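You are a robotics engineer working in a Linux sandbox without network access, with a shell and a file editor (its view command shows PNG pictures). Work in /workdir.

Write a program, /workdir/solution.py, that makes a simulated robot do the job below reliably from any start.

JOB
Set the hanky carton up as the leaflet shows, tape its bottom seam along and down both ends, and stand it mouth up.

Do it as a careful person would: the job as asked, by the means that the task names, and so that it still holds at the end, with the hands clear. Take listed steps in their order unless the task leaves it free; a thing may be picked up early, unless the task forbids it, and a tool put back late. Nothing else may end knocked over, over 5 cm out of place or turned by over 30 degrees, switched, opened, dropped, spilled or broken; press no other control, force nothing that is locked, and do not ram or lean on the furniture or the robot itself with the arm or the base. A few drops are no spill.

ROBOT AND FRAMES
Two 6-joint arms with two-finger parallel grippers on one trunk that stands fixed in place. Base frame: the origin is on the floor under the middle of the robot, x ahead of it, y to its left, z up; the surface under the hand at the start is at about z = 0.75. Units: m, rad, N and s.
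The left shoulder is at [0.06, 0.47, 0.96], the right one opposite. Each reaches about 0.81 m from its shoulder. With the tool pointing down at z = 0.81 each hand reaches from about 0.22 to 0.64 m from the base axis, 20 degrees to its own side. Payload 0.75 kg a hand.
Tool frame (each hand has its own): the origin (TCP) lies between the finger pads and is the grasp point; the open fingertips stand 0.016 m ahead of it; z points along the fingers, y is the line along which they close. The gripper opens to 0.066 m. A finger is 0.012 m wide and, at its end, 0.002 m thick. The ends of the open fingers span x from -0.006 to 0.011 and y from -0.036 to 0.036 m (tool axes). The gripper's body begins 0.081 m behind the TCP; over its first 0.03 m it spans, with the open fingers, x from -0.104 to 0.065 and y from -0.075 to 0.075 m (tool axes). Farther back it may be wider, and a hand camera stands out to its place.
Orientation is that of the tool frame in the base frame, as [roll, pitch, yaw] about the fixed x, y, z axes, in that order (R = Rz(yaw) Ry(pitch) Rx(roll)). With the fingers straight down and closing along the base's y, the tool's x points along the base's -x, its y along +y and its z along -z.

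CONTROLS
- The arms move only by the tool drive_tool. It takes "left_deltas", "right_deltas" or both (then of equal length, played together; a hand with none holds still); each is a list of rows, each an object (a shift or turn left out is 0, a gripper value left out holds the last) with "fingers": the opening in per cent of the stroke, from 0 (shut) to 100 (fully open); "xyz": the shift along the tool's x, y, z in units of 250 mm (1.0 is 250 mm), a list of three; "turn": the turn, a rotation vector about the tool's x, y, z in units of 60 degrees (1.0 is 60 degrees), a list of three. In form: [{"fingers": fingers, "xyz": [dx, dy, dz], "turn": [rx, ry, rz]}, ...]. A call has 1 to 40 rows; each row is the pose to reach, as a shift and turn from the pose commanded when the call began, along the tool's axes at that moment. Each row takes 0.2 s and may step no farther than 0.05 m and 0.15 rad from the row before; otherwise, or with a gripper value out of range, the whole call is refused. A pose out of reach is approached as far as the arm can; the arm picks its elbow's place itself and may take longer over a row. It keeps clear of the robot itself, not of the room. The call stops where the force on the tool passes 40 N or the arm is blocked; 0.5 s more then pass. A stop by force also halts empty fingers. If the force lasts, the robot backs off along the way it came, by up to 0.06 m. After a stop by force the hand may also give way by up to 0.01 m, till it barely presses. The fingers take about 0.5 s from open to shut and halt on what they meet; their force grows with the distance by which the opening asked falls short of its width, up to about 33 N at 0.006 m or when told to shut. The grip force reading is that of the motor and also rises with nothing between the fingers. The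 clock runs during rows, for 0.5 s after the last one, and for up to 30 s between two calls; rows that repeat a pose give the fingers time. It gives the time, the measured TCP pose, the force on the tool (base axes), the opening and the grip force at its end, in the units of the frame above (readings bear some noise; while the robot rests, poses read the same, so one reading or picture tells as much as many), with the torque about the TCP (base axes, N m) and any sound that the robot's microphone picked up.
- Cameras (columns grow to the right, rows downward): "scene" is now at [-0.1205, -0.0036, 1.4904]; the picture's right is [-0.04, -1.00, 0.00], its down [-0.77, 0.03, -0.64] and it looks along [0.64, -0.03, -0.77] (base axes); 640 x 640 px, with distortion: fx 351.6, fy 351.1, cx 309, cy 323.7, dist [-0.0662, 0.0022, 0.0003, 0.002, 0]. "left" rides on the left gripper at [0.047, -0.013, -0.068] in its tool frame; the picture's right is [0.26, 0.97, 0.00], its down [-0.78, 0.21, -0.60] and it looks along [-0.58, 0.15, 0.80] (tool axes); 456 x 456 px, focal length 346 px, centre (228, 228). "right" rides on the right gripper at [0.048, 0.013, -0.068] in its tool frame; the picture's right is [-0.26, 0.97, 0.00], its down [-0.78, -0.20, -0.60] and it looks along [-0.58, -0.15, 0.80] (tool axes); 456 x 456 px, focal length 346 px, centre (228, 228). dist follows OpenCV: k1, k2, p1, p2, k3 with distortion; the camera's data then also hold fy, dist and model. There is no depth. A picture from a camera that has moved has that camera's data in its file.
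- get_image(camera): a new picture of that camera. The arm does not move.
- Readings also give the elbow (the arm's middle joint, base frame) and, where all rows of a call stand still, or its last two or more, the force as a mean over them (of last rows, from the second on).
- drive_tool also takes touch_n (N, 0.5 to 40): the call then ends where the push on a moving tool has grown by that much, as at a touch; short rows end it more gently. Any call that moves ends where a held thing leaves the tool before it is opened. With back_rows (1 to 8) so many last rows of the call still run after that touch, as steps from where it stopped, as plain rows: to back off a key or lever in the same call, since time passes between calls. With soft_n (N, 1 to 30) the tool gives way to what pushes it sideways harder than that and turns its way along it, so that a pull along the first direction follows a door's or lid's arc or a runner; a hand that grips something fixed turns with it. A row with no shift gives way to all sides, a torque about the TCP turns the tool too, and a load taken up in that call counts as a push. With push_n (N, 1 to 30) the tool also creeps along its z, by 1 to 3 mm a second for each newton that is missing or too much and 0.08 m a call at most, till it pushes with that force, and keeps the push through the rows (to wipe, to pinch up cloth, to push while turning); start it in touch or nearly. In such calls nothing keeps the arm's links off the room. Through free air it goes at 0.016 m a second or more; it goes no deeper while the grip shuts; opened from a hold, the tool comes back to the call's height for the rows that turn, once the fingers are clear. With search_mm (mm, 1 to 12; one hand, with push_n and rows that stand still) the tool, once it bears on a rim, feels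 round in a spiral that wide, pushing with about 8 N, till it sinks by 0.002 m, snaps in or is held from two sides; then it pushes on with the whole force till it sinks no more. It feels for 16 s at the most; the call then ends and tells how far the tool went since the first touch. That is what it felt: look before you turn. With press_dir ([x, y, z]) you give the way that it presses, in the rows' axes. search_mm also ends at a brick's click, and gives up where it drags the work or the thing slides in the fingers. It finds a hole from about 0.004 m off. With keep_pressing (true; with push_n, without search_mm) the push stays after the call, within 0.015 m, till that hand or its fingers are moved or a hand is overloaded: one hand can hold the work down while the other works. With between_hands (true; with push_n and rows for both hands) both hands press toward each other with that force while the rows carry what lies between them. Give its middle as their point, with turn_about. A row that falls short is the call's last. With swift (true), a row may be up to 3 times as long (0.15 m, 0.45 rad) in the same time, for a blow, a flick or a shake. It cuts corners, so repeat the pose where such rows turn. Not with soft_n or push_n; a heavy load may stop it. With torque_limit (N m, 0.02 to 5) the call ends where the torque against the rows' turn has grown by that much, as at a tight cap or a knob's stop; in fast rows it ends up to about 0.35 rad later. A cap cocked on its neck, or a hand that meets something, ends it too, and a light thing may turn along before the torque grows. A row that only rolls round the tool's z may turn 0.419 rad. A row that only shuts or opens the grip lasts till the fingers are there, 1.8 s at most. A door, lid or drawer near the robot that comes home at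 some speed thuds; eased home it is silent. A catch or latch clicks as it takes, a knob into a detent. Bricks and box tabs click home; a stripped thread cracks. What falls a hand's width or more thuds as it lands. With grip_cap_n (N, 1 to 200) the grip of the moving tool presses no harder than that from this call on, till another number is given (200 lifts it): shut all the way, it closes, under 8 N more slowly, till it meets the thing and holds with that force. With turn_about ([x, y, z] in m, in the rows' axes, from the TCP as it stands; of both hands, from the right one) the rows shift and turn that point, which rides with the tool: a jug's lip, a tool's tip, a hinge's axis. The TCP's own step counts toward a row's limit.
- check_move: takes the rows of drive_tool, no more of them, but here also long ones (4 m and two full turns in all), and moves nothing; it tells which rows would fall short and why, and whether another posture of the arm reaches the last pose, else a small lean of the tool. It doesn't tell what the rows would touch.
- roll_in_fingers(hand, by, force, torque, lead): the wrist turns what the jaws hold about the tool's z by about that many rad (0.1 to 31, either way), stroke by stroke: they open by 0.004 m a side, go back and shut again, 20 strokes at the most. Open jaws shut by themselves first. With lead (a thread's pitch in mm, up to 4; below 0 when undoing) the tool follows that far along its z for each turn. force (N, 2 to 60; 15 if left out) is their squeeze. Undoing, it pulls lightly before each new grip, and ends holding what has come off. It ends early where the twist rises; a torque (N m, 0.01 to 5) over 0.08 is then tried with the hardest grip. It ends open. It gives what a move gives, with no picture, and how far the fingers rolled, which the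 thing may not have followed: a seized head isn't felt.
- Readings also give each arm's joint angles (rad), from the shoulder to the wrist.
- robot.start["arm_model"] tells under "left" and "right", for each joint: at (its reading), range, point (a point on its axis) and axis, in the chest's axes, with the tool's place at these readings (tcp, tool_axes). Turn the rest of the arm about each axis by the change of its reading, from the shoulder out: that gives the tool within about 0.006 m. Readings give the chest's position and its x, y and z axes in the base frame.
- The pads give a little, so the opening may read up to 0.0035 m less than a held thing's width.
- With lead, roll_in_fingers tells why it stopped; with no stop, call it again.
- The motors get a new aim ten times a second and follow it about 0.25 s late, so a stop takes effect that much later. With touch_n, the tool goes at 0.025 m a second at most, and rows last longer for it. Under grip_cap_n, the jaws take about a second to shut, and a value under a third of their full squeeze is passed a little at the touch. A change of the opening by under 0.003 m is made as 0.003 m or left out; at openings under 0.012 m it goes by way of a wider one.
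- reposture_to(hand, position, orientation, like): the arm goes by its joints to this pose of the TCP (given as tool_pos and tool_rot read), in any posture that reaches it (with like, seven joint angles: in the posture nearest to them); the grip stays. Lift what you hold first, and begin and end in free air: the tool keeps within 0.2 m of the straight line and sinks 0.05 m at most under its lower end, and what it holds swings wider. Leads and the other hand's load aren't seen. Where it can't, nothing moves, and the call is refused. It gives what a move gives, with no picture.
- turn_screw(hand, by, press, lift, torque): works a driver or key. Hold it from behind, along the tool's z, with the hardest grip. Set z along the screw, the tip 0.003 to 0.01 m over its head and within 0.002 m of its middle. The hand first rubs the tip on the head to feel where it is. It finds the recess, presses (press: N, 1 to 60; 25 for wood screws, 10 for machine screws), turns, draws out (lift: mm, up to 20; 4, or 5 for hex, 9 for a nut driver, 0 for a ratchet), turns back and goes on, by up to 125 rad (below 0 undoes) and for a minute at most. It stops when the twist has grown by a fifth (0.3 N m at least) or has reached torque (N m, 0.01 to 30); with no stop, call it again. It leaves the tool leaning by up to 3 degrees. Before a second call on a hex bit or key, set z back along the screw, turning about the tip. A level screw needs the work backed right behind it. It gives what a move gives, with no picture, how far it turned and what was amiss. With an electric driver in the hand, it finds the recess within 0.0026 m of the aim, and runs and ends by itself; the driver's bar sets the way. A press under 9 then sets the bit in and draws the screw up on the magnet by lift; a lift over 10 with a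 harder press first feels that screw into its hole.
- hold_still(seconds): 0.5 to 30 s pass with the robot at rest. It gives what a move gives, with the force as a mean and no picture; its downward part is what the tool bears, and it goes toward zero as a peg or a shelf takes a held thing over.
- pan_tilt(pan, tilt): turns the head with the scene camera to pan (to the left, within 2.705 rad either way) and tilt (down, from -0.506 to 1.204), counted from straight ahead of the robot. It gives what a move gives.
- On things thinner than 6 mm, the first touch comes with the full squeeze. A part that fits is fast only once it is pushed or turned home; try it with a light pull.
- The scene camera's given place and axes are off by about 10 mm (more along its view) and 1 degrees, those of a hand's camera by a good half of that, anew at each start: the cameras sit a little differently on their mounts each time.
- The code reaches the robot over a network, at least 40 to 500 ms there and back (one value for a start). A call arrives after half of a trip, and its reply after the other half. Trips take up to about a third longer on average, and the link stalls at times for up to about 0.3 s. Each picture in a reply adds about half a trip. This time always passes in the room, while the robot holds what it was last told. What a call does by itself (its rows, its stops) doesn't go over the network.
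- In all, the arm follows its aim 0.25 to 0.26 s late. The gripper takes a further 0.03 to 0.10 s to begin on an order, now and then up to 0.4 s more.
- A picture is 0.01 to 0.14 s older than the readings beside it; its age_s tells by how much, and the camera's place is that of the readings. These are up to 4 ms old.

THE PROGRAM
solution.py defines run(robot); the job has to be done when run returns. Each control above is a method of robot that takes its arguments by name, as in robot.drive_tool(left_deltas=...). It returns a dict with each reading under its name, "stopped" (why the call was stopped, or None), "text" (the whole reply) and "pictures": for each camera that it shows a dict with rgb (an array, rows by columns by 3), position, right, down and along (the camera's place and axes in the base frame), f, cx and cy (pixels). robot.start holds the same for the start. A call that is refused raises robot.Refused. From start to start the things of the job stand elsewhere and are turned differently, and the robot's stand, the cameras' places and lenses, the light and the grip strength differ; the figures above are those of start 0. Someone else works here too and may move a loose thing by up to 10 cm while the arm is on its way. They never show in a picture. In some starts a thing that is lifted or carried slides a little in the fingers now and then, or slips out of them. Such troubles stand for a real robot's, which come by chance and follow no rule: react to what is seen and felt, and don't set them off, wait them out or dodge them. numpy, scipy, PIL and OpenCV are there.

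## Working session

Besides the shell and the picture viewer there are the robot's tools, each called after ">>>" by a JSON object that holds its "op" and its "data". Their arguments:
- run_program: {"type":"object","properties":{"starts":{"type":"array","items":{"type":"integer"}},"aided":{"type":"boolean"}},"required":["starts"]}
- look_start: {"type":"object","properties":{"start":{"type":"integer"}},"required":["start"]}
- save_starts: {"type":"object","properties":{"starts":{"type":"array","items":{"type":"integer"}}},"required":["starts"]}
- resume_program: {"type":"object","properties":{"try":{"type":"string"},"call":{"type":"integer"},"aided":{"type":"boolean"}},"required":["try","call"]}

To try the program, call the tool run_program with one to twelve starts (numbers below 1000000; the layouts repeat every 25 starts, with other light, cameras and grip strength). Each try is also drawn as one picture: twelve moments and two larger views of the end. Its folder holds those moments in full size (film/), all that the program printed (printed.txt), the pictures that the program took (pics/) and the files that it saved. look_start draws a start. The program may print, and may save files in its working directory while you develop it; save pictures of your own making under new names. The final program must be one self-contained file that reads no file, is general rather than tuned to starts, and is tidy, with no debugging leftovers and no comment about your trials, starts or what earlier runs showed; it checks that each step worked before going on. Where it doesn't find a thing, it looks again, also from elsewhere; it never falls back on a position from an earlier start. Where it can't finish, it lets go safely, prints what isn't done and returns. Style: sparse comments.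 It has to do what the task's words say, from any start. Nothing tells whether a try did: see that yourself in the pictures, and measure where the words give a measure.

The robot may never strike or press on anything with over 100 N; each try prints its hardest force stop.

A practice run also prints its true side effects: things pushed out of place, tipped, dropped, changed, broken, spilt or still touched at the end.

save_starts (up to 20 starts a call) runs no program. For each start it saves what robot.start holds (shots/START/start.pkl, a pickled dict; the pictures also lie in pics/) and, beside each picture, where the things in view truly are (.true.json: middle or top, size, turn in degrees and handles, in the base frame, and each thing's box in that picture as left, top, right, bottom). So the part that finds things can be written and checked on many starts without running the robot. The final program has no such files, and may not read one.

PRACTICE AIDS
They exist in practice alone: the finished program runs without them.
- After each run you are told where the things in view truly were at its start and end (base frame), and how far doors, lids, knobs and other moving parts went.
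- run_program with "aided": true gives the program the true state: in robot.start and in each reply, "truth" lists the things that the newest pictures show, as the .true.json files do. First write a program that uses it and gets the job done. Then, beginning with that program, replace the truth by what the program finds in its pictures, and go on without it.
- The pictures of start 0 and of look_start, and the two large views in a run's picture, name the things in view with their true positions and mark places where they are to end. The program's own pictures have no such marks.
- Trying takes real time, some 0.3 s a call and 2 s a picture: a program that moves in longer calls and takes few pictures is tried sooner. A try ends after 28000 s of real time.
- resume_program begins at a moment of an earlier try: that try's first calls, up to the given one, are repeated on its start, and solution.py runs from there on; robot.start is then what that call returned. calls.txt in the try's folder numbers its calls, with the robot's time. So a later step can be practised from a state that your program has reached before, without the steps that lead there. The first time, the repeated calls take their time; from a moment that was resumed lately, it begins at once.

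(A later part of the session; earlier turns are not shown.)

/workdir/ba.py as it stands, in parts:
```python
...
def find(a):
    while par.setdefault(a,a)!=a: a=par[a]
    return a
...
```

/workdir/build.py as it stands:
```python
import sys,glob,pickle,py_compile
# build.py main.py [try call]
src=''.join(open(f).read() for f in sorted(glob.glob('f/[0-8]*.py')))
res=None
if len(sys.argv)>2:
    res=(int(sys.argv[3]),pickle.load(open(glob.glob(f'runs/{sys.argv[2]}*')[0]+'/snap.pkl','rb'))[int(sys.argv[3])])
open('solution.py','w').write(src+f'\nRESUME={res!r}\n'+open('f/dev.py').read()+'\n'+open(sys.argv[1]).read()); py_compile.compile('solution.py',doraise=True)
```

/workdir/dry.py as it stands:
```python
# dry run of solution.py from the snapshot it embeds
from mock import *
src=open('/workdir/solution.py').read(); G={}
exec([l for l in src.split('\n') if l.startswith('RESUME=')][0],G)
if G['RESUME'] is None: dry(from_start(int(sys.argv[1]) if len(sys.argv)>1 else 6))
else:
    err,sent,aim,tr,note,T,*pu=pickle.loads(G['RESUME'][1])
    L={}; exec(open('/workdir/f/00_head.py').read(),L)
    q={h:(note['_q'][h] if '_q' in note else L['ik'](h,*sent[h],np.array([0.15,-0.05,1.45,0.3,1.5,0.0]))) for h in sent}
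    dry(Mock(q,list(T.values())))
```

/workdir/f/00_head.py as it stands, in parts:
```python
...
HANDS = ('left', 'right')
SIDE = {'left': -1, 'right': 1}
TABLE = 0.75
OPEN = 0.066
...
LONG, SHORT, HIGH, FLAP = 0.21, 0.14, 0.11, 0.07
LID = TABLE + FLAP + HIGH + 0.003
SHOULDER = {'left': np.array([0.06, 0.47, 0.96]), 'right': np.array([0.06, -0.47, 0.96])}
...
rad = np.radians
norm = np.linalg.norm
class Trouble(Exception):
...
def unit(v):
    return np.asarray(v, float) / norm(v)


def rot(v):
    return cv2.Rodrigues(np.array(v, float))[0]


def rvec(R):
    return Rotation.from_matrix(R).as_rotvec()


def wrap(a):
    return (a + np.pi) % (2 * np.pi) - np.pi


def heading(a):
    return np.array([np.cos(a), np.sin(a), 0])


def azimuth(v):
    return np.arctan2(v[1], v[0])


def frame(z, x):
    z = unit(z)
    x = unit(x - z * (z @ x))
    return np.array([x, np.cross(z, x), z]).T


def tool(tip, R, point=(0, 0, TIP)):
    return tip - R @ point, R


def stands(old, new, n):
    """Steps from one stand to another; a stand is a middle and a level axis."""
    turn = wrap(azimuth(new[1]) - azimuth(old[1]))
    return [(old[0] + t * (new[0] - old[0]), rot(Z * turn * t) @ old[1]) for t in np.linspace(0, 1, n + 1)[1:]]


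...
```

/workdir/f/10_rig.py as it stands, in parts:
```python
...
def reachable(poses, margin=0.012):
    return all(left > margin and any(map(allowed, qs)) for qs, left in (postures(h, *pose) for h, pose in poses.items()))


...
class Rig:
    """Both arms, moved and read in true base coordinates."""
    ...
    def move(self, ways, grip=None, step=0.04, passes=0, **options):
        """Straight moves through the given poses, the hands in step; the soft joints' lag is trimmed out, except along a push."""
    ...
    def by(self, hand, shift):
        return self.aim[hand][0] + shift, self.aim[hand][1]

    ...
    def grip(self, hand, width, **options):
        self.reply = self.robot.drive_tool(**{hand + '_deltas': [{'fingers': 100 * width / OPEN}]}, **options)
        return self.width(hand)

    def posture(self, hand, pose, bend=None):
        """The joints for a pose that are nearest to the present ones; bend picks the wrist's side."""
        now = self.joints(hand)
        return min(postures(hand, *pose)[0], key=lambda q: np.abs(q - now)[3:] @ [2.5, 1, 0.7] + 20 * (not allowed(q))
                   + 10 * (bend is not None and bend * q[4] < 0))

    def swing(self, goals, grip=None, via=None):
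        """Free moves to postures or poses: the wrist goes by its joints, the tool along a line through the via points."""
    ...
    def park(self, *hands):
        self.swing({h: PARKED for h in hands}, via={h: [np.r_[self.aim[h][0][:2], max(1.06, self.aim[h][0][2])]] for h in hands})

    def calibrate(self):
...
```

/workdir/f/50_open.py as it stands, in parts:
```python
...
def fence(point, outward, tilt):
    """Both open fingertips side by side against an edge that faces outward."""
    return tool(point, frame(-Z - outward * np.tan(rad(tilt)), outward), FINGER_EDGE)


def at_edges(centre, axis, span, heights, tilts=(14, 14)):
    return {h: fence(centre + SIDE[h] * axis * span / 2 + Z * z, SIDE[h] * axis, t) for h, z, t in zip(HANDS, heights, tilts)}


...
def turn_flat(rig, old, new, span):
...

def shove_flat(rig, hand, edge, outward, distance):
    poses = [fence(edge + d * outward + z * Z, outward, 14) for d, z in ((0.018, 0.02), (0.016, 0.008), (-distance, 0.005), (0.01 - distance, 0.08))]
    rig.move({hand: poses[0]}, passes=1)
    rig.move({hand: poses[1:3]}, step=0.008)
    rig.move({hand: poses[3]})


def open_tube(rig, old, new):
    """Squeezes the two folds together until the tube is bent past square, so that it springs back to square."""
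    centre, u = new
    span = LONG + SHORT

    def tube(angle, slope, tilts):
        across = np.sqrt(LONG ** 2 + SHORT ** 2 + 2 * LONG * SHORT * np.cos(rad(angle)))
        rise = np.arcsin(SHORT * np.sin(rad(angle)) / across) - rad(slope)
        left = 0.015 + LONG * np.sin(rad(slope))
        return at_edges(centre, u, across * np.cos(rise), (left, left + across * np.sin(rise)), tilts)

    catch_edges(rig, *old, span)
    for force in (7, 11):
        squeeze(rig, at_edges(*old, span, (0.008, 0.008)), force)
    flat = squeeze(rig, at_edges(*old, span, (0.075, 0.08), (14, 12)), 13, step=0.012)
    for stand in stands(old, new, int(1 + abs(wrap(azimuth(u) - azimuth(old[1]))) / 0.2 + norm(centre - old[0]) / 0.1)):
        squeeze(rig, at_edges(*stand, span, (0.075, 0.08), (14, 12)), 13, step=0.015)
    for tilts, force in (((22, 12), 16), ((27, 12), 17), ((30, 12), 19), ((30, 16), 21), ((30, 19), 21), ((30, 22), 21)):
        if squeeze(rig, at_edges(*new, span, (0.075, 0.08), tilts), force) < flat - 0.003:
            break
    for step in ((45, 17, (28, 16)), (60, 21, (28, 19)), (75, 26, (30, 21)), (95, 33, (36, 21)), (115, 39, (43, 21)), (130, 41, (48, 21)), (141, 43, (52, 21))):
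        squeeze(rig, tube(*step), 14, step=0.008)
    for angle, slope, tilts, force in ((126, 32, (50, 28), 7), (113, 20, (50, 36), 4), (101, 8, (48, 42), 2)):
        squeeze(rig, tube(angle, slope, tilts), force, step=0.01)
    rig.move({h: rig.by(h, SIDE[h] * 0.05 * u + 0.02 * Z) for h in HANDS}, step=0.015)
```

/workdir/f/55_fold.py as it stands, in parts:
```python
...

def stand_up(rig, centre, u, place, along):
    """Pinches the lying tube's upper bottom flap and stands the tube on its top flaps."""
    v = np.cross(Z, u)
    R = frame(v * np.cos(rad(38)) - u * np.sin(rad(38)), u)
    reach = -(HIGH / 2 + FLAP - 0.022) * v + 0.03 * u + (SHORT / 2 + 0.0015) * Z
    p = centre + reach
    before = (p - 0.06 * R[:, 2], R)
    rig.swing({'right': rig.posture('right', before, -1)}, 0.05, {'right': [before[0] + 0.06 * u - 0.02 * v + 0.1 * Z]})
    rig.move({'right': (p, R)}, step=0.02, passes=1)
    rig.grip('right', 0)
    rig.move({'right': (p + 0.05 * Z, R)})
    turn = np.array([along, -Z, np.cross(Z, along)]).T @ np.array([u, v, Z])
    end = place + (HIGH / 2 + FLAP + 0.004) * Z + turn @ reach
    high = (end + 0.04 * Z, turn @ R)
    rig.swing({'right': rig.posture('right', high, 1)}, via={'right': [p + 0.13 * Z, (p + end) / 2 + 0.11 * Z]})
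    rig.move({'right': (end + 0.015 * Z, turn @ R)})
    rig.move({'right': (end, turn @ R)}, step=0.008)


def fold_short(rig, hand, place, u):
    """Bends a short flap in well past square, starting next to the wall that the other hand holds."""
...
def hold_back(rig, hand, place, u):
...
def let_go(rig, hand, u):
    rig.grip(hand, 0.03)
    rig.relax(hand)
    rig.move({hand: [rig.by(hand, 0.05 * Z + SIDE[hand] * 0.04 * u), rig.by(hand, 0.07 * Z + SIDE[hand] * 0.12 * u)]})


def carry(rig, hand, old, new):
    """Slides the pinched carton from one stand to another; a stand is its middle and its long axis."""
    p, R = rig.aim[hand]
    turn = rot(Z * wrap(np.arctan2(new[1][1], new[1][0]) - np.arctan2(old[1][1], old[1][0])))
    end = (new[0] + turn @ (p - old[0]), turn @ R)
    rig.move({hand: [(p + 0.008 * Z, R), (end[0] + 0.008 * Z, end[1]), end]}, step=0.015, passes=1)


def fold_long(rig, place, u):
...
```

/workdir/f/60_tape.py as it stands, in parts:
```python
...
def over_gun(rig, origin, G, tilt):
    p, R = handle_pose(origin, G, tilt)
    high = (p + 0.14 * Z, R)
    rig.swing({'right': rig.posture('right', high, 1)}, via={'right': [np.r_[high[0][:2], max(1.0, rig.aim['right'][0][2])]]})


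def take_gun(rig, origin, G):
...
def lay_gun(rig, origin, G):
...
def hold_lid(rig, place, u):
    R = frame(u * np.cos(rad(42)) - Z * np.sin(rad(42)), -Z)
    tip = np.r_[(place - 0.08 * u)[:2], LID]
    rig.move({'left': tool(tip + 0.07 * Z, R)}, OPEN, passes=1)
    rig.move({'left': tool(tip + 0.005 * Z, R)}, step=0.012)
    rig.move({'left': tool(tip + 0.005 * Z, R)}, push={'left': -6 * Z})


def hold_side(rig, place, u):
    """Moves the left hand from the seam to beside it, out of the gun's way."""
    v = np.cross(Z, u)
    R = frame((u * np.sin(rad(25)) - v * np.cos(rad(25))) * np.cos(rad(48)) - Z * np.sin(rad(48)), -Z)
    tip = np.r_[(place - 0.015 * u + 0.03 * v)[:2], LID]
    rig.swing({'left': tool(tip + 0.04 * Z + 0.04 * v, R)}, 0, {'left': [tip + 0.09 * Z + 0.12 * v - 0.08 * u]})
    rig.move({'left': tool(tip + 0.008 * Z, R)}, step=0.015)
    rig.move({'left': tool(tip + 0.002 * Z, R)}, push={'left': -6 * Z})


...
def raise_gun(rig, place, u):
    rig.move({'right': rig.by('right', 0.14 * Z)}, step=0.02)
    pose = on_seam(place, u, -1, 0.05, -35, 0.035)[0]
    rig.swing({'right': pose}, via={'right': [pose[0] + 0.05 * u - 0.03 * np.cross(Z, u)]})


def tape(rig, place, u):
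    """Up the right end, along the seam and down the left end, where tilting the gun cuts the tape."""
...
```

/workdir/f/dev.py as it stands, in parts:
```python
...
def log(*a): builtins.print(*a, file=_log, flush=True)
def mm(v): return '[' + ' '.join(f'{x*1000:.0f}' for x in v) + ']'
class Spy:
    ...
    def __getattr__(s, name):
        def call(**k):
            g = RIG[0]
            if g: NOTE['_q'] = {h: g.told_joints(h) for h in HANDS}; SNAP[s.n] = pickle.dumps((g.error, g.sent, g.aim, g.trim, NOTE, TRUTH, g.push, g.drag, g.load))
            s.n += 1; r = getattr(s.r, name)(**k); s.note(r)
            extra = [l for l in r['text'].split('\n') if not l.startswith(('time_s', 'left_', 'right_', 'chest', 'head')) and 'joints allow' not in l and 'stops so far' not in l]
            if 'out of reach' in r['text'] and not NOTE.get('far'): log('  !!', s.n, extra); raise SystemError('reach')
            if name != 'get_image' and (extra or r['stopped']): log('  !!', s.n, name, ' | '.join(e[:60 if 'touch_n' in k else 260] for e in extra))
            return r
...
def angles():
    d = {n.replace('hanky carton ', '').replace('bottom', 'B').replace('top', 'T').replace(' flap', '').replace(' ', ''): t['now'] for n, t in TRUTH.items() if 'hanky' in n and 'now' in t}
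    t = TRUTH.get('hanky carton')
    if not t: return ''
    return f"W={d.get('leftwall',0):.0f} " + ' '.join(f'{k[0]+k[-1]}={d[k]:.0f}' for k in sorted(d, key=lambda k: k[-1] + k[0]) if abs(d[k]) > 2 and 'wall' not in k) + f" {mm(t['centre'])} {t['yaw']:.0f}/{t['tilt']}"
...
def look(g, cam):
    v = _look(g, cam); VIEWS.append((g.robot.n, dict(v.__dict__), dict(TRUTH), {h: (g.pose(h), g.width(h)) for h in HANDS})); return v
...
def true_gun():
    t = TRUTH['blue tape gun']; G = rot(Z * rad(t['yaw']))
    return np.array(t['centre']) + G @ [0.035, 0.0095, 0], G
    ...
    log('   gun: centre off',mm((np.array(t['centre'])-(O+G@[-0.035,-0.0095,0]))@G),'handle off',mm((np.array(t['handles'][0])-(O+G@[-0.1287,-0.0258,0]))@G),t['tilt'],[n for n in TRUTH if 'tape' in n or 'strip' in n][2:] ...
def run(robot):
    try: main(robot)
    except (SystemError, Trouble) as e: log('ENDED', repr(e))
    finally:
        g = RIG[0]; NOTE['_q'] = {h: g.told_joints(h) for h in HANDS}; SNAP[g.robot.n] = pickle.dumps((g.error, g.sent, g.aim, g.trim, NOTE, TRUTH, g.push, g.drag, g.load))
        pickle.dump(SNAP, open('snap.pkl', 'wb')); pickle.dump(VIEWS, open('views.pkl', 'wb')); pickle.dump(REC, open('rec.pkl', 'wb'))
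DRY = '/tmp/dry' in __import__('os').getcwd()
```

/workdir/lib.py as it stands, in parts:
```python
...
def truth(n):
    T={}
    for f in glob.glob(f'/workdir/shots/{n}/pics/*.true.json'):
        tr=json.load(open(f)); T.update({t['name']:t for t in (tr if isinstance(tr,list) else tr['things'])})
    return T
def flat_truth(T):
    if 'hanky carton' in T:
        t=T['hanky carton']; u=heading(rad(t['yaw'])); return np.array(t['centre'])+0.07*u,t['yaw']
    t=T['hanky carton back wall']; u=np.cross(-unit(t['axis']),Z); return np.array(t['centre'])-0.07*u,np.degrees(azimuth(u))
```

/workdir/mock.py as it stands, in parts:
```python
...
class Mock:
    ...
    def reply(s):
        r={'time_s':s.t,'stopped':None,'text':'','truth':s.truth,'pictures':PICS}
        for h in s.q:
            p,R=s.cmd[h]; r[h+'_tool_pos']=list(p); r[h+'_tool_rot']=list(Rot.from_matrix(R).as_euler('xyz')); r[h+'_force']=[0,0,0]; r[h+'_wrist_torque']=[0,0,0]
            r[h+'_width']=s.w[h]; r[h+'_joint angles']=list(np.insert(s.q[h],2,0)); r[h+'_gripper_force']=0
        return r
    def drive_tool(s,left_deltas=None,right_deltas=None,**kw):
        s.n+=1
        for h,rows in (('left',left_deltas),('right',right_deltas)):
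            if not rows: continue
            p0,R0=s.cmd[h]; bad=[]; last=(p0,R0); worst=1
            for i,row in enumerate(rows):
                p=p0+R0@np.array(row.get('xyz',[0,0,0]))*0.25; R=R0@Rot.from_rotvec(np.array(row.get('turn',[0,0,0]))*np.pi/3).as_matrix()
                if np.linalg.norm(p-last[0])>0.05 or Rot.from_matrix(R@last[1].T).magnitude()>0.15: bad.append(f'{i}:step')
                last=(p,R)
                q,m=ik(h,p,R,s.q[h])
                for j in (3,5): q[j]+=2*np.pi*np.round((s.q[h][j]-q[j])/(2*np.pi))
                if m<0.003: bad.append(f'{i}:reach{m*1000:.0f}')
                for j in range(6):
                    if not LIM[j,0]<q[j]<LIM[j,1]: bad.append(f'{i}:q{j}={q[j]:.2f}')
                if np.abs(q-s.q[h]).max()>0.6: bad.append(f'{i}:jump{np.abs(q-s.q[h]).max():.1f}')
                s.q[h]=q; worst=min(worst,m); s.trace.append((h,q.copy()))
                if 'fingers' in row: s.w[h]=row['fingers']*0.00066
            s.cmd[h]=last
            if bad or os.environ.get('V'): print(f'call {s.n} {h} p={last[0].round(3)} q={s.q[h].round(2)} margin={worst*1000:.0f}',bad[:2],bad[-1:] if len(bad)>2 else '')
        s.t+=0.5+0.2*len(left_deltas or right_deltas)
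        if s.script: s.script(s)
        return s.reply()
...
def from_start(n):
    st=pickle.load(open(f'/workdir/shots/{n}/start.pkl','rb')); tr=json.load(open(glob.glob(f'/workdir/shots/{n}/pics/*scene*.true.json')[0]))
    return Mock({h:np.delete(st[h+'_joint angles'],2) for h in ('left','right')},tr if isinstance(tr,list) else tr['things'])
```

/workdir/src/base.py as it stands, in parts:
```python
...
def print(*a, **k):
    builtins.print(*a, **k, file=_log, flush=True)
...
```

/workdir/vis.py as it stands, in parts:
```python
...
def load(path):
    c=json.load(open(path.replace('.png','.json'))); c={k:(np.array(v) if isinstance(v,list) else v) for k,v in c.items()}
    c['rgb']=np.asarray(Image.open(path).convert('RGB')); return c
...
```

```bash
cd /workdir && cat > f/70_flip.py <<'E'


# ---------------------------------------------------------------- turning it over

CORNER_HEIGHT = FLAP + 0.042


def at_corners(middle, axis, height, spin=0, gap=0):
    """The open fingers of both hands astride two opposite upright edges."""
    tilt, poses = rad(27) * np.cos(spin), {}
    for h in HANDS:
        R = rot(axis * spin) @ frame(-SIDE[h] * axis * np.cos(tilt) - Z * np.sin(tilt), -Z)
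        poses[h] = tool(middle + height * Z + SIDE[h] * (0.1035 + gap) * axis, R)
    return poses


def diagonal(u):
    return rot(-Z * rad(26)) @ u


def beside_corners(rig, place, u):
    poses = at_corners(place, diagonal(u), CORNER_HEIGHT, 0, 0.06)
    rig.swing({h: rig.posture(h, poses[h], -1) for h in HANDS}, OPEN, {h: [poses[h][0] + 0.14 * Z] for h in HANDS})


def turn_over(rig, place, u, goal):
    """Takes the carton between both hands and rolls it about its diagonal."""
    def bring(middle, axis, height, spin=0, force=6, **options):
        rig.move(at_corners(middle, axis, height, spin), push={h: -SIDE[h] * force * axis for h in HANDS}, **options)

    old, new = (place, diagonal(u)), (goal, heading(rad(-84)))
    rig.move(at_corners(*old, CORNER_HEIGHT, 0, 0.012), step=0.015, passes=1)
    for force in (3, 6):
        bring(*old, CORNER_HEIGHT, 0, force, step=0.004)
    bring(*old, CORNER_HEIGHT + 0.02, step=0.005)
    for stand, height in zip(stands(old, new, 2), (0.15, 0.17)):
        bring(*stand, height, step=0.012)
    for spin in rad([30, 60, 90, 120, 150, 180]):
        bring(*new, 0.17, spin)
    low = LID - TABLE - CORNER_HEIGHT
    bring(*new, low + 0.015, np.pi, step=0.015)
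    bring(*new, low - 0.004, np.pi, step=0.004)
    bring(*new, low - 0.004, np.pi, 0)
    for up, gap, step in ((0.012, 0.025, 0.01), (0.06, 0.05, 0.02), (0.17, 0.08, 0.04)):
        rig.move(at_corners(*new, low + up, np.pi, gap), step=step)
E
cat > f/80_job.py <<'E'


# ---------------------------------------------------------------- the job

def steady(find, approach, size=0.012):
    """Approaches a thing and looks again, until it is still where it was seen."""
    seen = find()
    for _ in range(4):
        approach(*seen)
        old, seen = seen, find(seen)
        if norm(seen[0] - old[0]) < size and np.abs(seen[1] - old[1]).max() < 0.1:
            return seen
    raise Trouble('things keep moving')


class Job:
    def __init__(self, rig):
        self.rig, self.eyes = rig, Eyes(rig)
        self.edge = self.eyes.table_edge()
        self.home = self.eyes.gun()

    def spot(self, depth, least, y):
        return np.array([max(least, self.edge + depth), y, TABLE])

    def grasp_gun(self):
        seen = steady(self.eyes.gun, lambda origin, G: over_gun(self.rig, origin, G, 27))
        take_gun(self.rig, *seen)
        return seen

    def shift_gun(self, origin, G):
        self.grasp_gun()
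        self.rig.move({'right': self.rig.by('right', 0.03 * Z)}, step=0.015)
        lay_gun(self.rig, origin, G)
        self.rig.park('right')

    def clear_gun(self):
        origin, G = self.home
        centre, u = self.eyes.flat()
        room = min(-0.34, centre[1] - 0.175 * abs(u[1]) - 0.125 * abs(u[0]) - 0.125)
        if origin[1] > room:
            self.shift_gun(np.array([min(origin[0], 0.52), max(min(room - 0.02, -0.42), -0.5), origin[2]]), G)

    def return_gun(self):
        origin, G = self.eyes.gun()
        if norm(origin - self.home[0]) > 0.02 or abs(rvec(G @ self.home[1].T)[2]) > 0.2:
            self.shift_gun(*self.home)

    def open_flat(self):
        """Turns or shoves the flat carton until both folds are in reach, then opens it."""
        rig, ahead = self.rig, lambda axis: wrap(azimuth(axis) + np.pi / 2)

        def choose(centre, u):
            def fits(axis, span):
                return reachable(at_edges(centre, axis, span + 0.04, (0.01, 0.01)))

            if abs(ahead(u)) < rad(42) and fits(u, LONG + SHORT):
                return 'open', u, LONG + SHORT, 0
            v = np.cross(Z, u)
            holds = [(s * a, span) for a, span in ((u, LONG + SHORT), (v, HIGH + 2 * FLAP)) for s in (1, -1)]
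            turns = [('turn', a, span, np.clip(-ahead(u), -rad(52) - ahead(a), rad(52) - ahead(a)))
                     for a, span in holds if abs(ahead(a)) < rad(52) and fits(a, span)]
            return max(turns, key=lambda t: abs(t[3])) if turns else ('shove', None, 0, 0)

        def approach(centre, u):
            what, axis, span, _ = choose(centre, u)
            if what != 'shove':
                poses = at_edges(centre, axis, span + 0.04, (0.07, 0.07))
                rig.swing(poses, OPEN, {h: [poses[h][0] + 0.1 * Z] for h in HANDS})

        for _ in range(6):
            centre, u = steady(self.eyes.flat, approach)
            what, axis, span, turn = choose(centre, u)
            if what == 'open':
                open_tube(rig, (centre, u), (self.spot(0.16, 0.42, 0.01), -Y))
                return rig.park(*HANDS)
            if what == 'turn':
                turn_flat(rig, (centre, axis), (self.spot(0.14, 0.36, 0), rot(Z * turn) @ axis), span)
            else:
                raise Trouble('shove')
            rig.park(*HANDS)
        raise Trouble('the flat carton could not be brought into reach')

    def stand_and_fold(self):
        rig, eyes = self.rig, self.eyes
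        centre, u = steady(eyes.tube, lambda centre, u: before_flap(rig, centre, u))
        stand_up(rig, centre, u, self.spot(0.11, 0.40, 0), heading(rad(-92)))
        place, u = eyes.box()
        fold_short(rig, 'left', place, u)
        let_go(rig, 'right', u)
        place, u = eyes.box()
        hold_back(rig, 'left', place, u)
        fold_short(rig, 'right', place, u)
        goal = self.spot(0.14, 0.41, -0.085)
        along = heading(azimuth(goal - SHOULDER['right']) - rad(87))
        carry(rig, 'left', (place, u), (goal, along))
        let_go(rig, 'left', along)
        fold_long(rig, *eyes.box())

    def tape_seam(self):
        rig, eyes = self.rig, self.eyes
        rig.park('right')
        hold_lid(rig, *eyes.box())
        rest = self.grasp_gun()
        place, u = eyes.box()
        raise_gun(rig, place, u)
        tape(rig, place, u)
        over_gun(rig, *rest, 30)
        lay_gun(rig, *rest)
        rig.park('right')

    def flip(self):
        place, u = steady(self.eyes.box, lambda place, u: beside_corners(self.rig, place, u))
        turn_over(self.rig, place, u, self.spot(0.13, 0.42, 0.03))
        self.rig.park(*HANDS)
E
python3 - <<'E'
s=open('/workdir/f/55_fold.py').read()
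a=s.index('def stand_up'); b=s.index("    rig.grip('right', 0)")
s=s[:a]+'''def on_flap(centre, u, back=0):
    v = np.cross(Z, u)
    R = frame(v * np.cos(rad(38)) - u * np.sin(rad(38)), u)
    return centre - (HIGH / 2 + FLAP - 0.022) * v + 0.03 * u + (SHORT / 2 + 0.0015) * Z - back * R[:, 2], R


def before_flap(rig, centre, u):
    pose = on_flap(centre, u, 0.06)
    rig.swing({'right': rig.posture('right', pose, -1)}, 0.05, {'right': [pose[0] + 0.06 * u - 0.02 * np.cross(Z, u) + 0.1 * Z]})


def stand_up(rig, centre, u, place, along):
    """Pinches the lying tube's upper bottom flap and stands the tube on its top flaps."""
    (p, R), v = on_flap(centre, u), np.cross(Z, u)
    reach = p - centre
    rig.move({'right': (p, R)}, step=0.02, passes=1)
'''+s[b:]
open('/workdir/f/55_fold.py','w').write(s)
s=open('/workdir/f/dev.py').read()
s=s.replace("def run(robot):",'''def true_carton():
    t = TRUTH['hanky carton back wall']; v = -unit(t['axis']); u = unit(np.subtract(t['pivot'], t['centre'])); u = unit(u - v * (u @ v)); n = np.cross(u, v)
    W = rad(180 - t['now']); return np.array(t['centre']) - 0.0715 * (np.cos(W) * u + np.sin(W) * n), u, v, np.degrees(W)
class TrueEyes:
    def __init__(s, rig): s.rig = rig
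    def table_edge(s): return max(0.21, TRUTH['marker pen']['centre'][0] - 0.345) if 'marker pen' in TRUTH else 0.26
    def see(s, tag):
        s.rig.look('scene'); c, u, v, W = true_carton(); NOTE.setdefault('tags', {})[s.rig.robot.n] = tag
        if tag != 'gun': log(s.rig.robot.n, f"{s.rig.reply['time_s']:.0f}s see", tag, mm(c), f'{np.degrees(azimuth(u)):.0f} v{v.round(2)}', angles().split('[')[0])
        return c, u, v, W
    def gun(s, guess=None):
        s.see('gun'); O, G = true_gun(); log(s.rig.robot.n, 'see gun', mm(O), TRUTH['blue tape gun']['yaw'], TRUTH['blue tape gun']['tilt']); return O, G
    def flat(s, guess=None):
        c, u, v, W = s.see('flat'); return np.r_[c[:2], TABLE], unit(np.r_[u[:2], 0])
    def tube(s, guess=None):
        c, u, v, W = s.see('tube')
        if DRY: return np.array([0.43, 0.01, 0.823]), -Y
        if W < 65 or abs(v[2]) > 0.2 or abs(u[2]) > 0.2: raise Trouble('no tube')
        return c, unit(np.r_[u[:2], 0])
    def box(s, guess=None):
        c, u, v, W = s.see('box')
        if DRY: return NOTE['dry']
        if v[2] > -0.9: raise Trouble('no box')
        return np.r_[c[:2], TABLE], unit(np.r_[u[:2], 0])
if 'Eyes' not in globals(): Eyes = TrueEyes
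def _staged(name):
    f = globals()[name]
    def w(*a, **k):
        log('--', name); 
        if name == 'stand_up': NOTE['dry'] = a[3:5]
        if name == 'carry': NOTE['dry'] = a[3]
        return f(*a, **k)
    globals()[name] = w
for _n in 'open_tube turn_flat stand_up fold_short hold_back carry fold_long hold_lid take_gun lay_gun tape hold_side turn_over'.split(): _staged(_n)
def run(robot):''')
s=s.replace("if 'out of reach' in r['text'] and not NOTE.get('far'): log('  !!', s.n, extra); raise SystemError('reach')\n            ","")
s=s.replace("if name != 'get_image' and (extra or r['stopped'])","if name != 'get_image' and ([e for e in extra if e != 'heard: rip'] or r['stopped'])")
open('/workdir/f/dev.py','w').write(s)
s=open('/workdir/mock.py').read()
s=s.replace("s.w[h]=row['fingers']*0.00066","s.w[h]=max(row['fingers']*0.00066,0.022 if h=='right' and p[2]<0.8 else 0)")
s=s.replace("    return Mock({h:np.delete(st[h+'_joint angles'],2) for h in ('left','right')},tr if isinstance(tr,list) else tr['things'])","""    T=[]
    for f in glob.glob(f'/workdir/shots/{n}/pics/*.true.json'):
        tr=json.load(open(f)); T+=tr if isinstance(tr,list) else tr['things']
    return Mock({h:np.delete(st[h+'_joint angles'],2) for h in ('left','right')},T)""")
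open('/workdir/mock.py','w').write(s)
E
cat > m/a.py <<'E'
def main(robot):
    g=Rig(robot); QUIET[0]=True; g.calibrate(); QUIET[0]=False
    j=Job(g); log('edge',j.edge); NOTE['home']=j.home
    j.clear_gun(); j.open_flat(); j.stand_and_fold(); j.tape_seam(); j.eyes.box(); j.flip(); j.return_gun(); j.eyes.see('end')
E
python3 build.py m/a.py && for n in 0 1 5 6 13 18; do echo "== $n"; python3 dry.py $n 2>&1 | tail -12; tail -1 /tmp/dry/log.txt; done
```

```text
== 0
call 16 right p=[ 0.43  -0.459  0.815] q=[-0.03  0.19  2.43 -1.4  -0.12 -1.93] margin=304 ['4:q5=-3.11', '4:jump0.9'] ['5:jump1.5']
call 20 right p=[ 0.427 -0.46   0.923] q=[-0.03 -0.14  2.32 -2.89 -0.44 -0.42] margin=310 ['1:jump0.7'] 
206 287s see end [498 -15 759] -83 v[ 0.99  0.13 -0.  ] W=2  
== 1
206 284s see end [419 -210 759] -69 v[ 0.93  0.36 -0.  ] W=2  
== 5
call 20 right p=[ 0.448 -0.474  0.923] q=[-0.06 -0.07  2.24  0.25  0.44  2.74] margin=290 ['1:jump0.6'] 
call 121 left p=[ 0.484 -0.008  0.982] q=[ 0.65  1.08  0.21  0.69  1.56 -1.14] margin=0 ['10:reach0', '11:reach0'] 
call 122 left p=[ 0.462 -0.043  0.952] q=[ 0.72  1.04  0.4   0.67  1.4  -1.17] margin=1 ['0:reach1', '1:reach2'] ['2:reach3']
206 286s see end [515 -105 759] -97 v[ 0.99 -0.12 -0.  ] W=2  
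== 6
call 16 right p=[ 0.431 -0.456  0.814] q=[-0.02  0.19  2.42 -1.43 -0.11 -1.9 ] margin=323 ['2:jump1.6', '3:jump0.7'] 
call 20 right p=[ 0.429 -0.457  0.923] q=[-0.02 -0.13  2.31 -2.89 -0.44 -0.42] margin=308 ['1:jump0.7'] 
call 109 right p=[ 0.433 -0.371  0.932] q=[ 0.31 -0.09  2.22 -0.19  0.51 -2.79] margin=284 ['0:jump0.6'] 
call 142 right p=[ 0.429 -0.374  0.923] q=[ 0.31 -0.09  2.27 -0.25  0.44 -2.73] margin=297 ['1:jump0.7'] 
205 285s see end [458 9 759] -97 v[ 0.99 -0.13 -0.  ] W=2  
== 13
191 262s see end [457 -148 759] -65 v[ 0.91  0.42 -0.  ] W=2  
== 18
call 20 right p=[ 0.441 -0.498  0.923] q=[-0.01 -0.09  2.26 -0.27  0.44 -2.7 ] margin=296 ['1:jump0.6'] 
204 283s see end [475 -166 759] -87 v[ 1.    0.05 -0.  ] W=2  
```

```bash
cd /workdir && python3 - <<'E'
s=open('f/60_tape.py').read()
s=s.replace("R = frame((u * np.sin(rad(25)) - v * np.cos(rad(25))) * np.cos(rad(48)) - Z * np.sin(rad(48)), -Z)","R = frame(rot(Z * rad(28)) @ -v - Z * np.tan(rad(38)), -Z)")
s=s.replace("tool(tip + 0.04 * Z + 0.04 * v, R)","tool(tip + 0.035 * Z, R)").replace("[tip + 0.09 * Z + 0.12 * v - 0.08 * u]","[tip + 0.06 * Z + 0.08 * v - 0.06 * u]")
open('f/60_tape.py','w').write(s)
s=open('f/80_job.py').read()
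s=s.replace("max(min(room - 0.02, -0.42), -0.5), origin[2]]), G)","max(min(room - 0.02, -0.42), -0.5), origin[2]]), rot(-Z * rad(20)))")
open('f/80_job.py','w').write(s)
E
python3 build.py m/a.py && for n in 0 2 3 5 7 14 15 16 17 20 22; do echo "== $n"; python3 dry.py $n 2>&1 | tail -12; tail -1 /tmp/dry/log.txt; done
```

```text
== 0
206 285s see end [498 -15 759] -83 v[ 0.99  0.13 -0.  ] W=2  
== 2
ENDED Trouble('the flat carton could not be brought into reach')
== 3
206 283s see end [436 -192 759] -63 v[ 0.89  0.45 -0.  ] W=2  
== 5
call 16 right p=[ 0.442 -0.436  0.812] q=[ 0.24  0.25  2.33 -1.27  0.3   4.92] margin=289 ['1:q5=3.77', '1:jump0.8'] ['4:q5=4.92']
call 17 right p=[ 0.435 -0.437  0.796] q=[ 0.23  0.29  2.33 -1.26  0.29  4.91] margin=314 ['0:q5=4.91'] 
call 18 right p=[ 0.439 -0.435  0.775] q=[ 0.23  0.36  2.33 -1.59  0.28  5.25] margin=313 ['0:q5=5.00', '1:q5=5.08'] ['3:q5=5.25']
call 19 right p=[ 0.439 -0.435  0.775] q=[ 0.23  0.36  2.33 -1.59  0.28  5.25] margin=313 ['0:q5=5.25'] 
call 20 right p=[ 0.441 -0.435  0.923] q=[ 0.24 -0.06  2.23 -0.54  0.57  4.13] margin=286 ['0:q5=5.00', '1:q5=4.77'] ['6:q5=4.13']
call 21 right p=[ 0.435 -0.352  1.129] q=[ 0.15 -0.04  1.44  0.3   1.5   6.29] margin=113 ['0:q5=4.22', '1:q5=4.30'] ['23:q5=6.29']
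REPOSTURE 21 right
207 285s see end [515 -105 759] -97 v[ 0.99 -0.12 -0.  ] W=2  
== 7
ENDED Trouble('the flat carton could not be brought into reach')
== 14
205 282s see end [500 23 759] -92 v[ 1.   -0.03 -0.  ] W=2  
== 15
call 77 left p=[0.488 0.064 0.764] q=[ 0.68  1.25  0.46  0.24  1.51 -1.84] margin=5 ['3:q1=1.25'] 
call 79 left p=[0.514 0.091 0.768] q=[ 0.62  1.3   0.35  0.24  1.57 -1.86] margin=2 ['0:reach2', '0:q1=1.30'] 
call 80 left p=[0.516 0.087 0.855] q=[ 0.62  1.23  0.2   0.24  1.76 -1.82] margin=-3 ['0:reach-0', '0:q1=1.31'] ['2:q2=0.20']
call 81 left p=[0.431 0.354 1.134] q=[ 0.15 -0.07  1.45  0.3   1.5   0.  ] margin=0 ['0:reach0', '1:reach1'] ['2:reach2']
call 92 left p=[0.488 0.064 0.764] q=[ 0.68  1.25  0.46  0.24  1.51 -1.84] margin=5 ['3:q1=1.25'] 
call 94 left p=[0.514 0.091 0.768] q=[ 0.62  1.3   0.35  0.24  1.57 -1.86] margin=2 ['0:reach2', '0:q1=1.30'] 
call 95 left p=[0.516 0.087 0.855] q=[ 0.62  1.23  0.2   0.24  1.76 -1.82] margin=-3 ['0:reach-0', '0:q1=1.31'] ['2:q2=0.20']
call 96 left p=[0.431 0.354 1.134] q=[ 0.15 -0.07  1.45  0.3   1.5   0.  ] margin=0 ['0:reach0', '1:reach1'] ['2:reach2']
call 107 left p=[0.488 0.064 0.764] q=[ 0.68  1.25  0.46  0.24  1.51 -1.84] margin=5 ['3:q1=1.25'] 
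call 109 left p=[0.514 0.091 0.768] q=[ 0.62  1.3   0.35  0.24  1.57 -1.86] margin=2 ['0:reach2', '0:q1=1.30'] 
call 110 left p=[0.516 0.087 0.855] q=[ 0.62  1.23  0.2   0.24  1.76 -1.82] margin=-3 ['0:reach-0', '0:q1=1.31'] ['2:q2=0.20']
call 111 left p=[0.431 0.354 1.134] q=[ 0.15 -0.07  1.45  0.3   1.5   0.  ] margin=0 ['0:reach0', '1:reach1'] ['2:reach2']
ENDED Trouble('the flat carton could not be brought into reach')
== 16
call 96 right p=[ 0.404 -0.502  0.93 ] q=[-0.15 -0.21  2.36  0.2   0.5   2.78] margin=320 ['1:jump0.7'] 
call 125 right p=[ 0.399 -0.501  0.806] q=[-0.16  0.16  2.52  2.08  0.13  0.87] margin=342 ['5:jump0.7'] 
call 129 right p=[ 0.399 -0.503  0.922] q=[-0.16 -0.22  2.4   0.26  0.43  2.71] margin=333 ['1:jump0.6', '2:jump0.7'] 
190 265s see end [406 -135 759] -104 v[ 0.97 -0.24 -0.  ] W=2  
== 17
call 64 left p=[0.555 0.119 0.851] q=[ 0.54  1.24  0.2   0.24  1.78 -1.89] margin=-19 ['0:reach-16', '0:q1=1.29'] ['1:q2=0.20']
call 65 left p=[0.431 0.354 1.134] q=[ 0.15 -0.07  1.45  0.3   1.5   0.  ] margin=0 ['1:reach1', '2:reach0'] ['7:reach1']
call 75 left p=[0.528 0.093 0.764] q=[ 0.6   1.38  0.2   0.24  1.65 -1.89] margin=-10 ['1:reach3', '1:q1=1.28'] ['3:q2=0.20']
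call 76 left p=[0.545 0.113 0.771] q=[ 0.56  1.36  0.2   0.22  1.66 -1.88] margin=-10 ['0:reach-10', '0:q1=1.36'] ['0:q2=0.20']
call 77 left p=[0.557 0.12  0.782] q=[ 0.54  1.35  0.2   0.23  1.67 -1.92] margin=-15 ['0:reach-15', '0:q1=1.35'] ['0:q2=0.20']
call 78 left p=[0.555 0.119 0.851] q=[ 0.54  1.24  0.2   0.24  1.78 -1.89] margin=-19 ['0:reach-16', '0:q1=1.29'] ['1:q2=0.20']
call 79 left p=[0.431 0.354 1.134] q=[ 0.15 -0.07  1.45  0.3   1.5   0.  ] margin=0 ['1:reach1', '2:reach0'] ['7:reach1']
call 89 left p=[0.528 0.093 0.764] q=[ 0.6   1.38  0.2   0.24  1.65 -1.89] margin=-10 ['1:reach3', '1:q1=1.28'] ['3:q2=0.20']
call 90 left p=[0.545 0.113 0.771] q=[ 0.56  1.36  0.2   0.22  1.66 -1.88] margin=-10 ['0:reach-10', '0:q1=1.36'] ['0:q2=0.20']
call 91 left p=[0.557 0.12  0.782] q=[ 0.54  1.35  0.2   0.23  1.67 -1.92] margin=-15 ['0:reach-15', '0:q1=1.35'] ['0:q2=0.20']
call 92 left p=[0.555 0.119 0.851] q=[ 0.54  1.24  0.2   0.24  1.78 -1.89] margin=-19 ['0:reach-16', '0:q1=1.29'] ['1:q2=0.20']
call 93 left p=[0.431 0.354 1.134] q=[ 0.15 -0.07  1.45  0.3   1.5   0.  ] margin=0 ['1:reach1', '2:reach0'] ['7:reach1']
ENDED Trouble('the flat carton could not be brought into reach')
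== 20
ENDED Trouble('shove')
== 22
call 16 right p=[ 0.404 -0.417  0.807] q=[ 0.34  0.2   2.44  1.77 -0.33  1.98] margin=332 ['1:jump1.8', '2:jump0.7'] 
ENDED Trouble('the flat carton could not be brought into reach')
```

```bash
cd /workdir && python3 - <<'E'
s=open('f/50_open.py').read()
a=s.index('def shove_flat'); b=s.index('def open_tube')
s=s[:a]+'''def askew(axis):
    return wrap(azimuth(axis) + np.pi / 2)


def in_reach(point, axis, span):
    return all(reachable(at_edges(point, axis, span + 0.04, (z, z)), 0.008) for z in (0.005, 0.07))


def can_open(centre, u):
    return abs(askew(u)) < rad(42) and in_reach(centre, u, LONG + SHORT)


def plan_turn(centre, u, goal):
    """The hold on two opposite edges of the flat carton that turns it best toward lying crosswise: old stand, new stand, span."""
    plans = []
    for edge, span, shifts in ((u, LONG + SHORT, (0, 0.06)), (np.cross(Z, u), HIGH + 2 * FLAP, (0.02, 0.055, 0.1))):
        axis = edge * np.sign(-edge[1])
        for shift in shifts:
            offset = -shift * np.cross(Z, axis)
            if abs(askew(axis)) > rad(65) or not in_reach(centre + offset, axis, span):
                continue
            most = np.clip(askew(axis) - askew(u), -rad(55), rad(55)) - askew(axis)
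            for turn in most * np.linspace(1, 0.1, 10):
                R = rot(Z * turn)
                if in_reach(goal + R @ offset, R @ axis, span):
                    plans.append((abs(askew(R @ u)) + 2 * shift, (centre + offset, axis), (goal + R @ offset, R @ axis), span))
                    break
    if not plans:
        raise Trouble('the flat carton is out of reach')
    return min(plans, key=lambda plan: plan[0])[1:]


'''+s[b:]
open('f/50_open.py','w').write(s)
s=open('f/80_job.py').read()
a=s.index('    def open_flat'); b=s.index('    def stand_and_fold')
s=s[:a]+'''    def open_flat(self):
        """Turns the flat carton until both folds are in reach, then opens it."""
        rig, turning = self.rig, self.spot(0.14, 0.36, 0)

        def approach(centre, u):
            old, _, span = ((centre, u), None, LONG + SHORT) if can_open(centre, u) else plan_turn(centre, u, turning)
            poses = at_edges(*old, span + 0.04, (0.07, 0.07))
            rig.swing(poses, OPEN, {h: [np.r_[poses[h][0][:2], TABLE + 0.12] + 0.04 * SIDE[h] * -Y] for h in HANDS})

        for _ in range(6):
            centre, u = steady(self.eyes.flat, approach)
            if can_open(centre, u):
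                open_tube(rig, (centre, u), (self.spot(0.16, 0.42, 0.01), -Y))
                return rig.park(*HANDS)
            turn_flat(rig, *plan_turn(centre, u, turning))
            rig.park(*HANDS)
        raise Trouble('the flat carton could not be turned crosswise')

'''+s[b:]
s=s.replace("rot(-Z * rad(20)))","G)")
open('f/80_job.py','w').write(s)
E
cat > t.py <<'E'
from lib import *
from collections import Counter
rng=np.random.default_rng(0); C=Counter(); bad=[]
def sim(c,yaw,edge):
    u=heading(yaw); goal=np.array([max(0.36,edge+0.14),0,TABLE]); L=[]
    for k in range(6):
        if can_open(c,u): return k,L
        try: old,new,span=plan_turn(c,u,goal)
        except Trouble: return 'none%d'%k,L
        t=wrap(azimuth(new[1])-azimuth(old[1])); u=rot(Z*t)@u; L.append((round(np.degrees(askew(old[1]))),round(np.degrees(t)),span,round(norm(old[0]-c),2))); c=goal
    return 'loop',L
for i in range(600):
    edge=rng.uniform(0.21,0.32); c=np.array([edge+rng.uniform(0.15,0.24),rng.uniform(-0.23,0.1),TABLE]); yaw=rng.uniform(-np.pi,np.pi) if i%2 else rad(rng.uniform(-120,-60))
    r,L=sim(c,yaw,edge); C[i%2,r]+=1
    if isinstance(r,str): bad.append((r,c[:2].round(2),round(np.degrees(yaw))))
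print(sorted(C.items(),key=str)); print(bad[:20])
for n in range(25):
    T=truth(n); c,y=flat_truth(T); c[2]=TABLE; e=max(0.21,T['marker pen']['centre'][0]-0.345) if 'marker pen' in T else 0.28
    r=sim(c,rad(y),e)
    if r[0]: print(n,r)
E
python3 t.py
```

```text
[((0, 'none0'), 16), ((0, 0), 237), ((0, 1), 47), ((1, 'none0'), 37), ((1, 0), 44), ((1, 1), 138), ((1, 2), 73), ((1, 3), 8)]
[('none0', array([ 0.45, -0.22]), -119), ('none0', array([ 0.48, -0.15]), -117), ('none0', array([ 0.5 , -0.13]), -31), ('none0', array([ 0.48, -0.18]), 61), ('none0', array([ 0.51, -0.22]), 76), ('none0', array([ 0.5 , -0.17]), -39), ('none0', array([ 0.47, -0.17]), 63), ('none0', array([ 0.47, -0.2 ]), -120), ('none0', array([0.52, 0.09]), 121), ('none0', array([ 0.5 , -0.17]), -113), ('none0', array([ 0.44, -0.18]), -119), ('none0', array([ 0.51, -0.17]), -111), ('none0', array([ 0.49, -0.2 ]), 29), ('none0', array([ 0.49, -0.19]), 61), ('none0', array([ 0.47, -0.18]), 59), ('none0', array([ 0.53, -0.14]), 158), ('none0', array([ 0.47, -0.21]), -118), ('none0', array([ 0.5 , -0.18]), -106), ('none0', array([0.55, 0.03]), -136), ('none0', array([ 0.47, -0.2 ]), 149)]
2 (1, [(12, 43, 0.25, np.float64(0.02))])
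7 (1, [(7, -62, 0.25, np.float64(0.02))])
15 (1, [(-2, -53, 0.25, np.float64(0.05))])
17 (2, [(-12, -39, 0.35, np.float64(0.06)), (39, -94, 0.25, np.float64(0.06))])
20 (1, [(-28, 28, 0.35, np.float64(0.06))])
22 (1, [(-50, 50, 0.35, np.float64(0.06))])
```

```bash
cd /workdir && python3 - <<'E'
s=open('f/50_open.py').read()
s=s.replace('''    if not plans:
        raise Trouble('the flat carton is out of reach')
    return min(plans, key=lambda plan: plan[0])[1:]
''','''    return min(plans, key=lambda plan: plan[0])[1:] if plans else None


def rake_flat(rig, centre, u, goal):
    """One hand pushes the edge that faces away from the goal."""
    v = np.cross(Z, u)
    edges = [(centre + s * half * a, s * a) for a, half in ((u, (LONG + SHORT) / 2), (v, HIGH / 2 + FLAP)) for s in (1, -1)]
    for edge, outward in sorted(edges, key=lambda e: e[1] @ (goal - centre))[:2]:
        hand, way = HANDS[int(edge[1] < 0)], min(outward @ (centre - goal), 0.09)
        poses = [fence(edge + d * outward + z * Z, outward, -8) for d, z in ((0.016, 0.07), (0.016, 0.02), (0.014, 0.007), (-way, 0.005), (0.012 - way, 0.07))]
        if way > 0.02 and all(reachable({hand: pose}, 0.004) for pose in poses):
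            rig.swing({hand: poses[0]}, OPEN, {hand: [poses[0][0] + 0.06 * Z - 0.06 * X]})
            rig.move({hand: poses[1]}, passes=1)
            rig.move({hand: poses[2:4]}, step=0.008)
            return rig.move({hand: poses[4]})
    raise Trouble('the flat carton is out of reach')
''')
open('f/50_open.py','w').write(s)
s=open('f/80_job.py').read()
a=s.index('    def open_flat'); b=s.index('    def stand_and_fold')
s=s[:a]+'''    def open_flat(self):
        """Turns the flat carton until both folds are in reach, then opens it."""
        rig, turning = self.rig, self.spot(0.14, 0.36, 0)

        def approach(centre, u):
            plan = ((centre, u), None, LONG + SHORT) if can_open(centre, u) else plan_turn(centre, u, turning)
            if plan:
                poses = at_edges(*plan[0], plan[2] + 0.04, (0.07, 0.07))
                rig.swing(poses, OPEN, {h: [poses[h][0] + 0.05 * Z - 0.04 * SIDE[h] * Y] for h in HANDS})

        for _ in range(6):
            centre, u = steady(self.eyes.flat, approach)
            if can_open(centre, u):
                open_tube(rig, (centre, u), (self.spot(0.16, 0.42, 0.01), -Y))
                return rig.park(*HANDS)
            plan = plan_turn(centre, u, turning)
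            if plan:
                turn_flat(rig, *plan)
            else:
                rake_flat(rig, centre, u, turning)
            rig.park(*HANDS)
        raise Trouble('the flat carton could not be turned crosswise')

'''+s[b:]
open('f/80_job.py','w').write(s)
E
python3 build.py m/a.py && for n in 0 2 5 7 15 17 20 22; do echo "== $n"; python3 dry.py $n 2>&1 | awk '!s[$3 $4 $5 $6]++' | tail -5; tail -1 /tmp/dry/log.txt; done
```

```text
== 0
call 16 right p=[ 0.43  -0.459  0.815] q=[-0.03  0.19  2.43 -1.4  -0.12 -1.93] margin=304 ['4:q5=-3.11', '4:jump0.9'] ['5:jump1.5']
call 20 right p=[ 0.427 -0.46   0.923] q=[-0.03 -0.14  2.32 -2.89 -0.44 -0.42] margin=310 ['1:jump0.7'] 
206 287s see end [498 -15 759] -83 v[ 0.99  0.13 -0.  ] W=2  
== 2
ENDED Trouble('the flat carton could not be turned crosswise')
== 5
call 20 right p=[ 0.448 -0.474  0.923] q=[-0.06 -0.07  2.24  0.25  0.44  2.74] margin=290 ['1:jump0.6'] 
206 285s see end [515 -105 759] -97 v[ 0.99 -0.12 -0.  ] W=2  
== 7
ENDED Trouble('the flat carton could not be turned crosswise')
== 15
call 17 right p=[ 0.432 -0.462  0.797] q=[-0.05  0.25  2.39  1.53  0.13 -4.89] margin=329 ['0:q5=-4.89'] 
call 18 right p=[ 0.436 -0.461  0.776] q=[-0.05  0.34  2.39  2.22  0.17 -5.59] margin=328 ['0:q5=-5.10', '1:q5=-5.29'] ['3:q5=-5.59']
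call 20 right p=[ 0.438 -0.462  0.923] q=[-0.05 -0.1   2.28  0.29  0.45 -3.63] margin=299 ['0:q5=-5.13', '1:q5=-4.57'] ['6:q5=-3.63']
call 21 right p=[ 0.435 -0.353  1.128] q=[ 0.15 -0.04  1.44  0.3   1.5  -6.29] margin=113 ['0:q5=-3.75', '1:q5=-3.87'] ['24:q5=-6.29']
REPOSTURE 21 right
ENDED Trouble('the flat carton could not be turned crosswise')
== 17
ENDED Trouble('the flat carton could not be turned crosswise')
== 20
ENDED Trouble('the flat carton could not be turned crosswise')
== 22
ENDED Trouble('the flat carton could not be turned crosswise')
```

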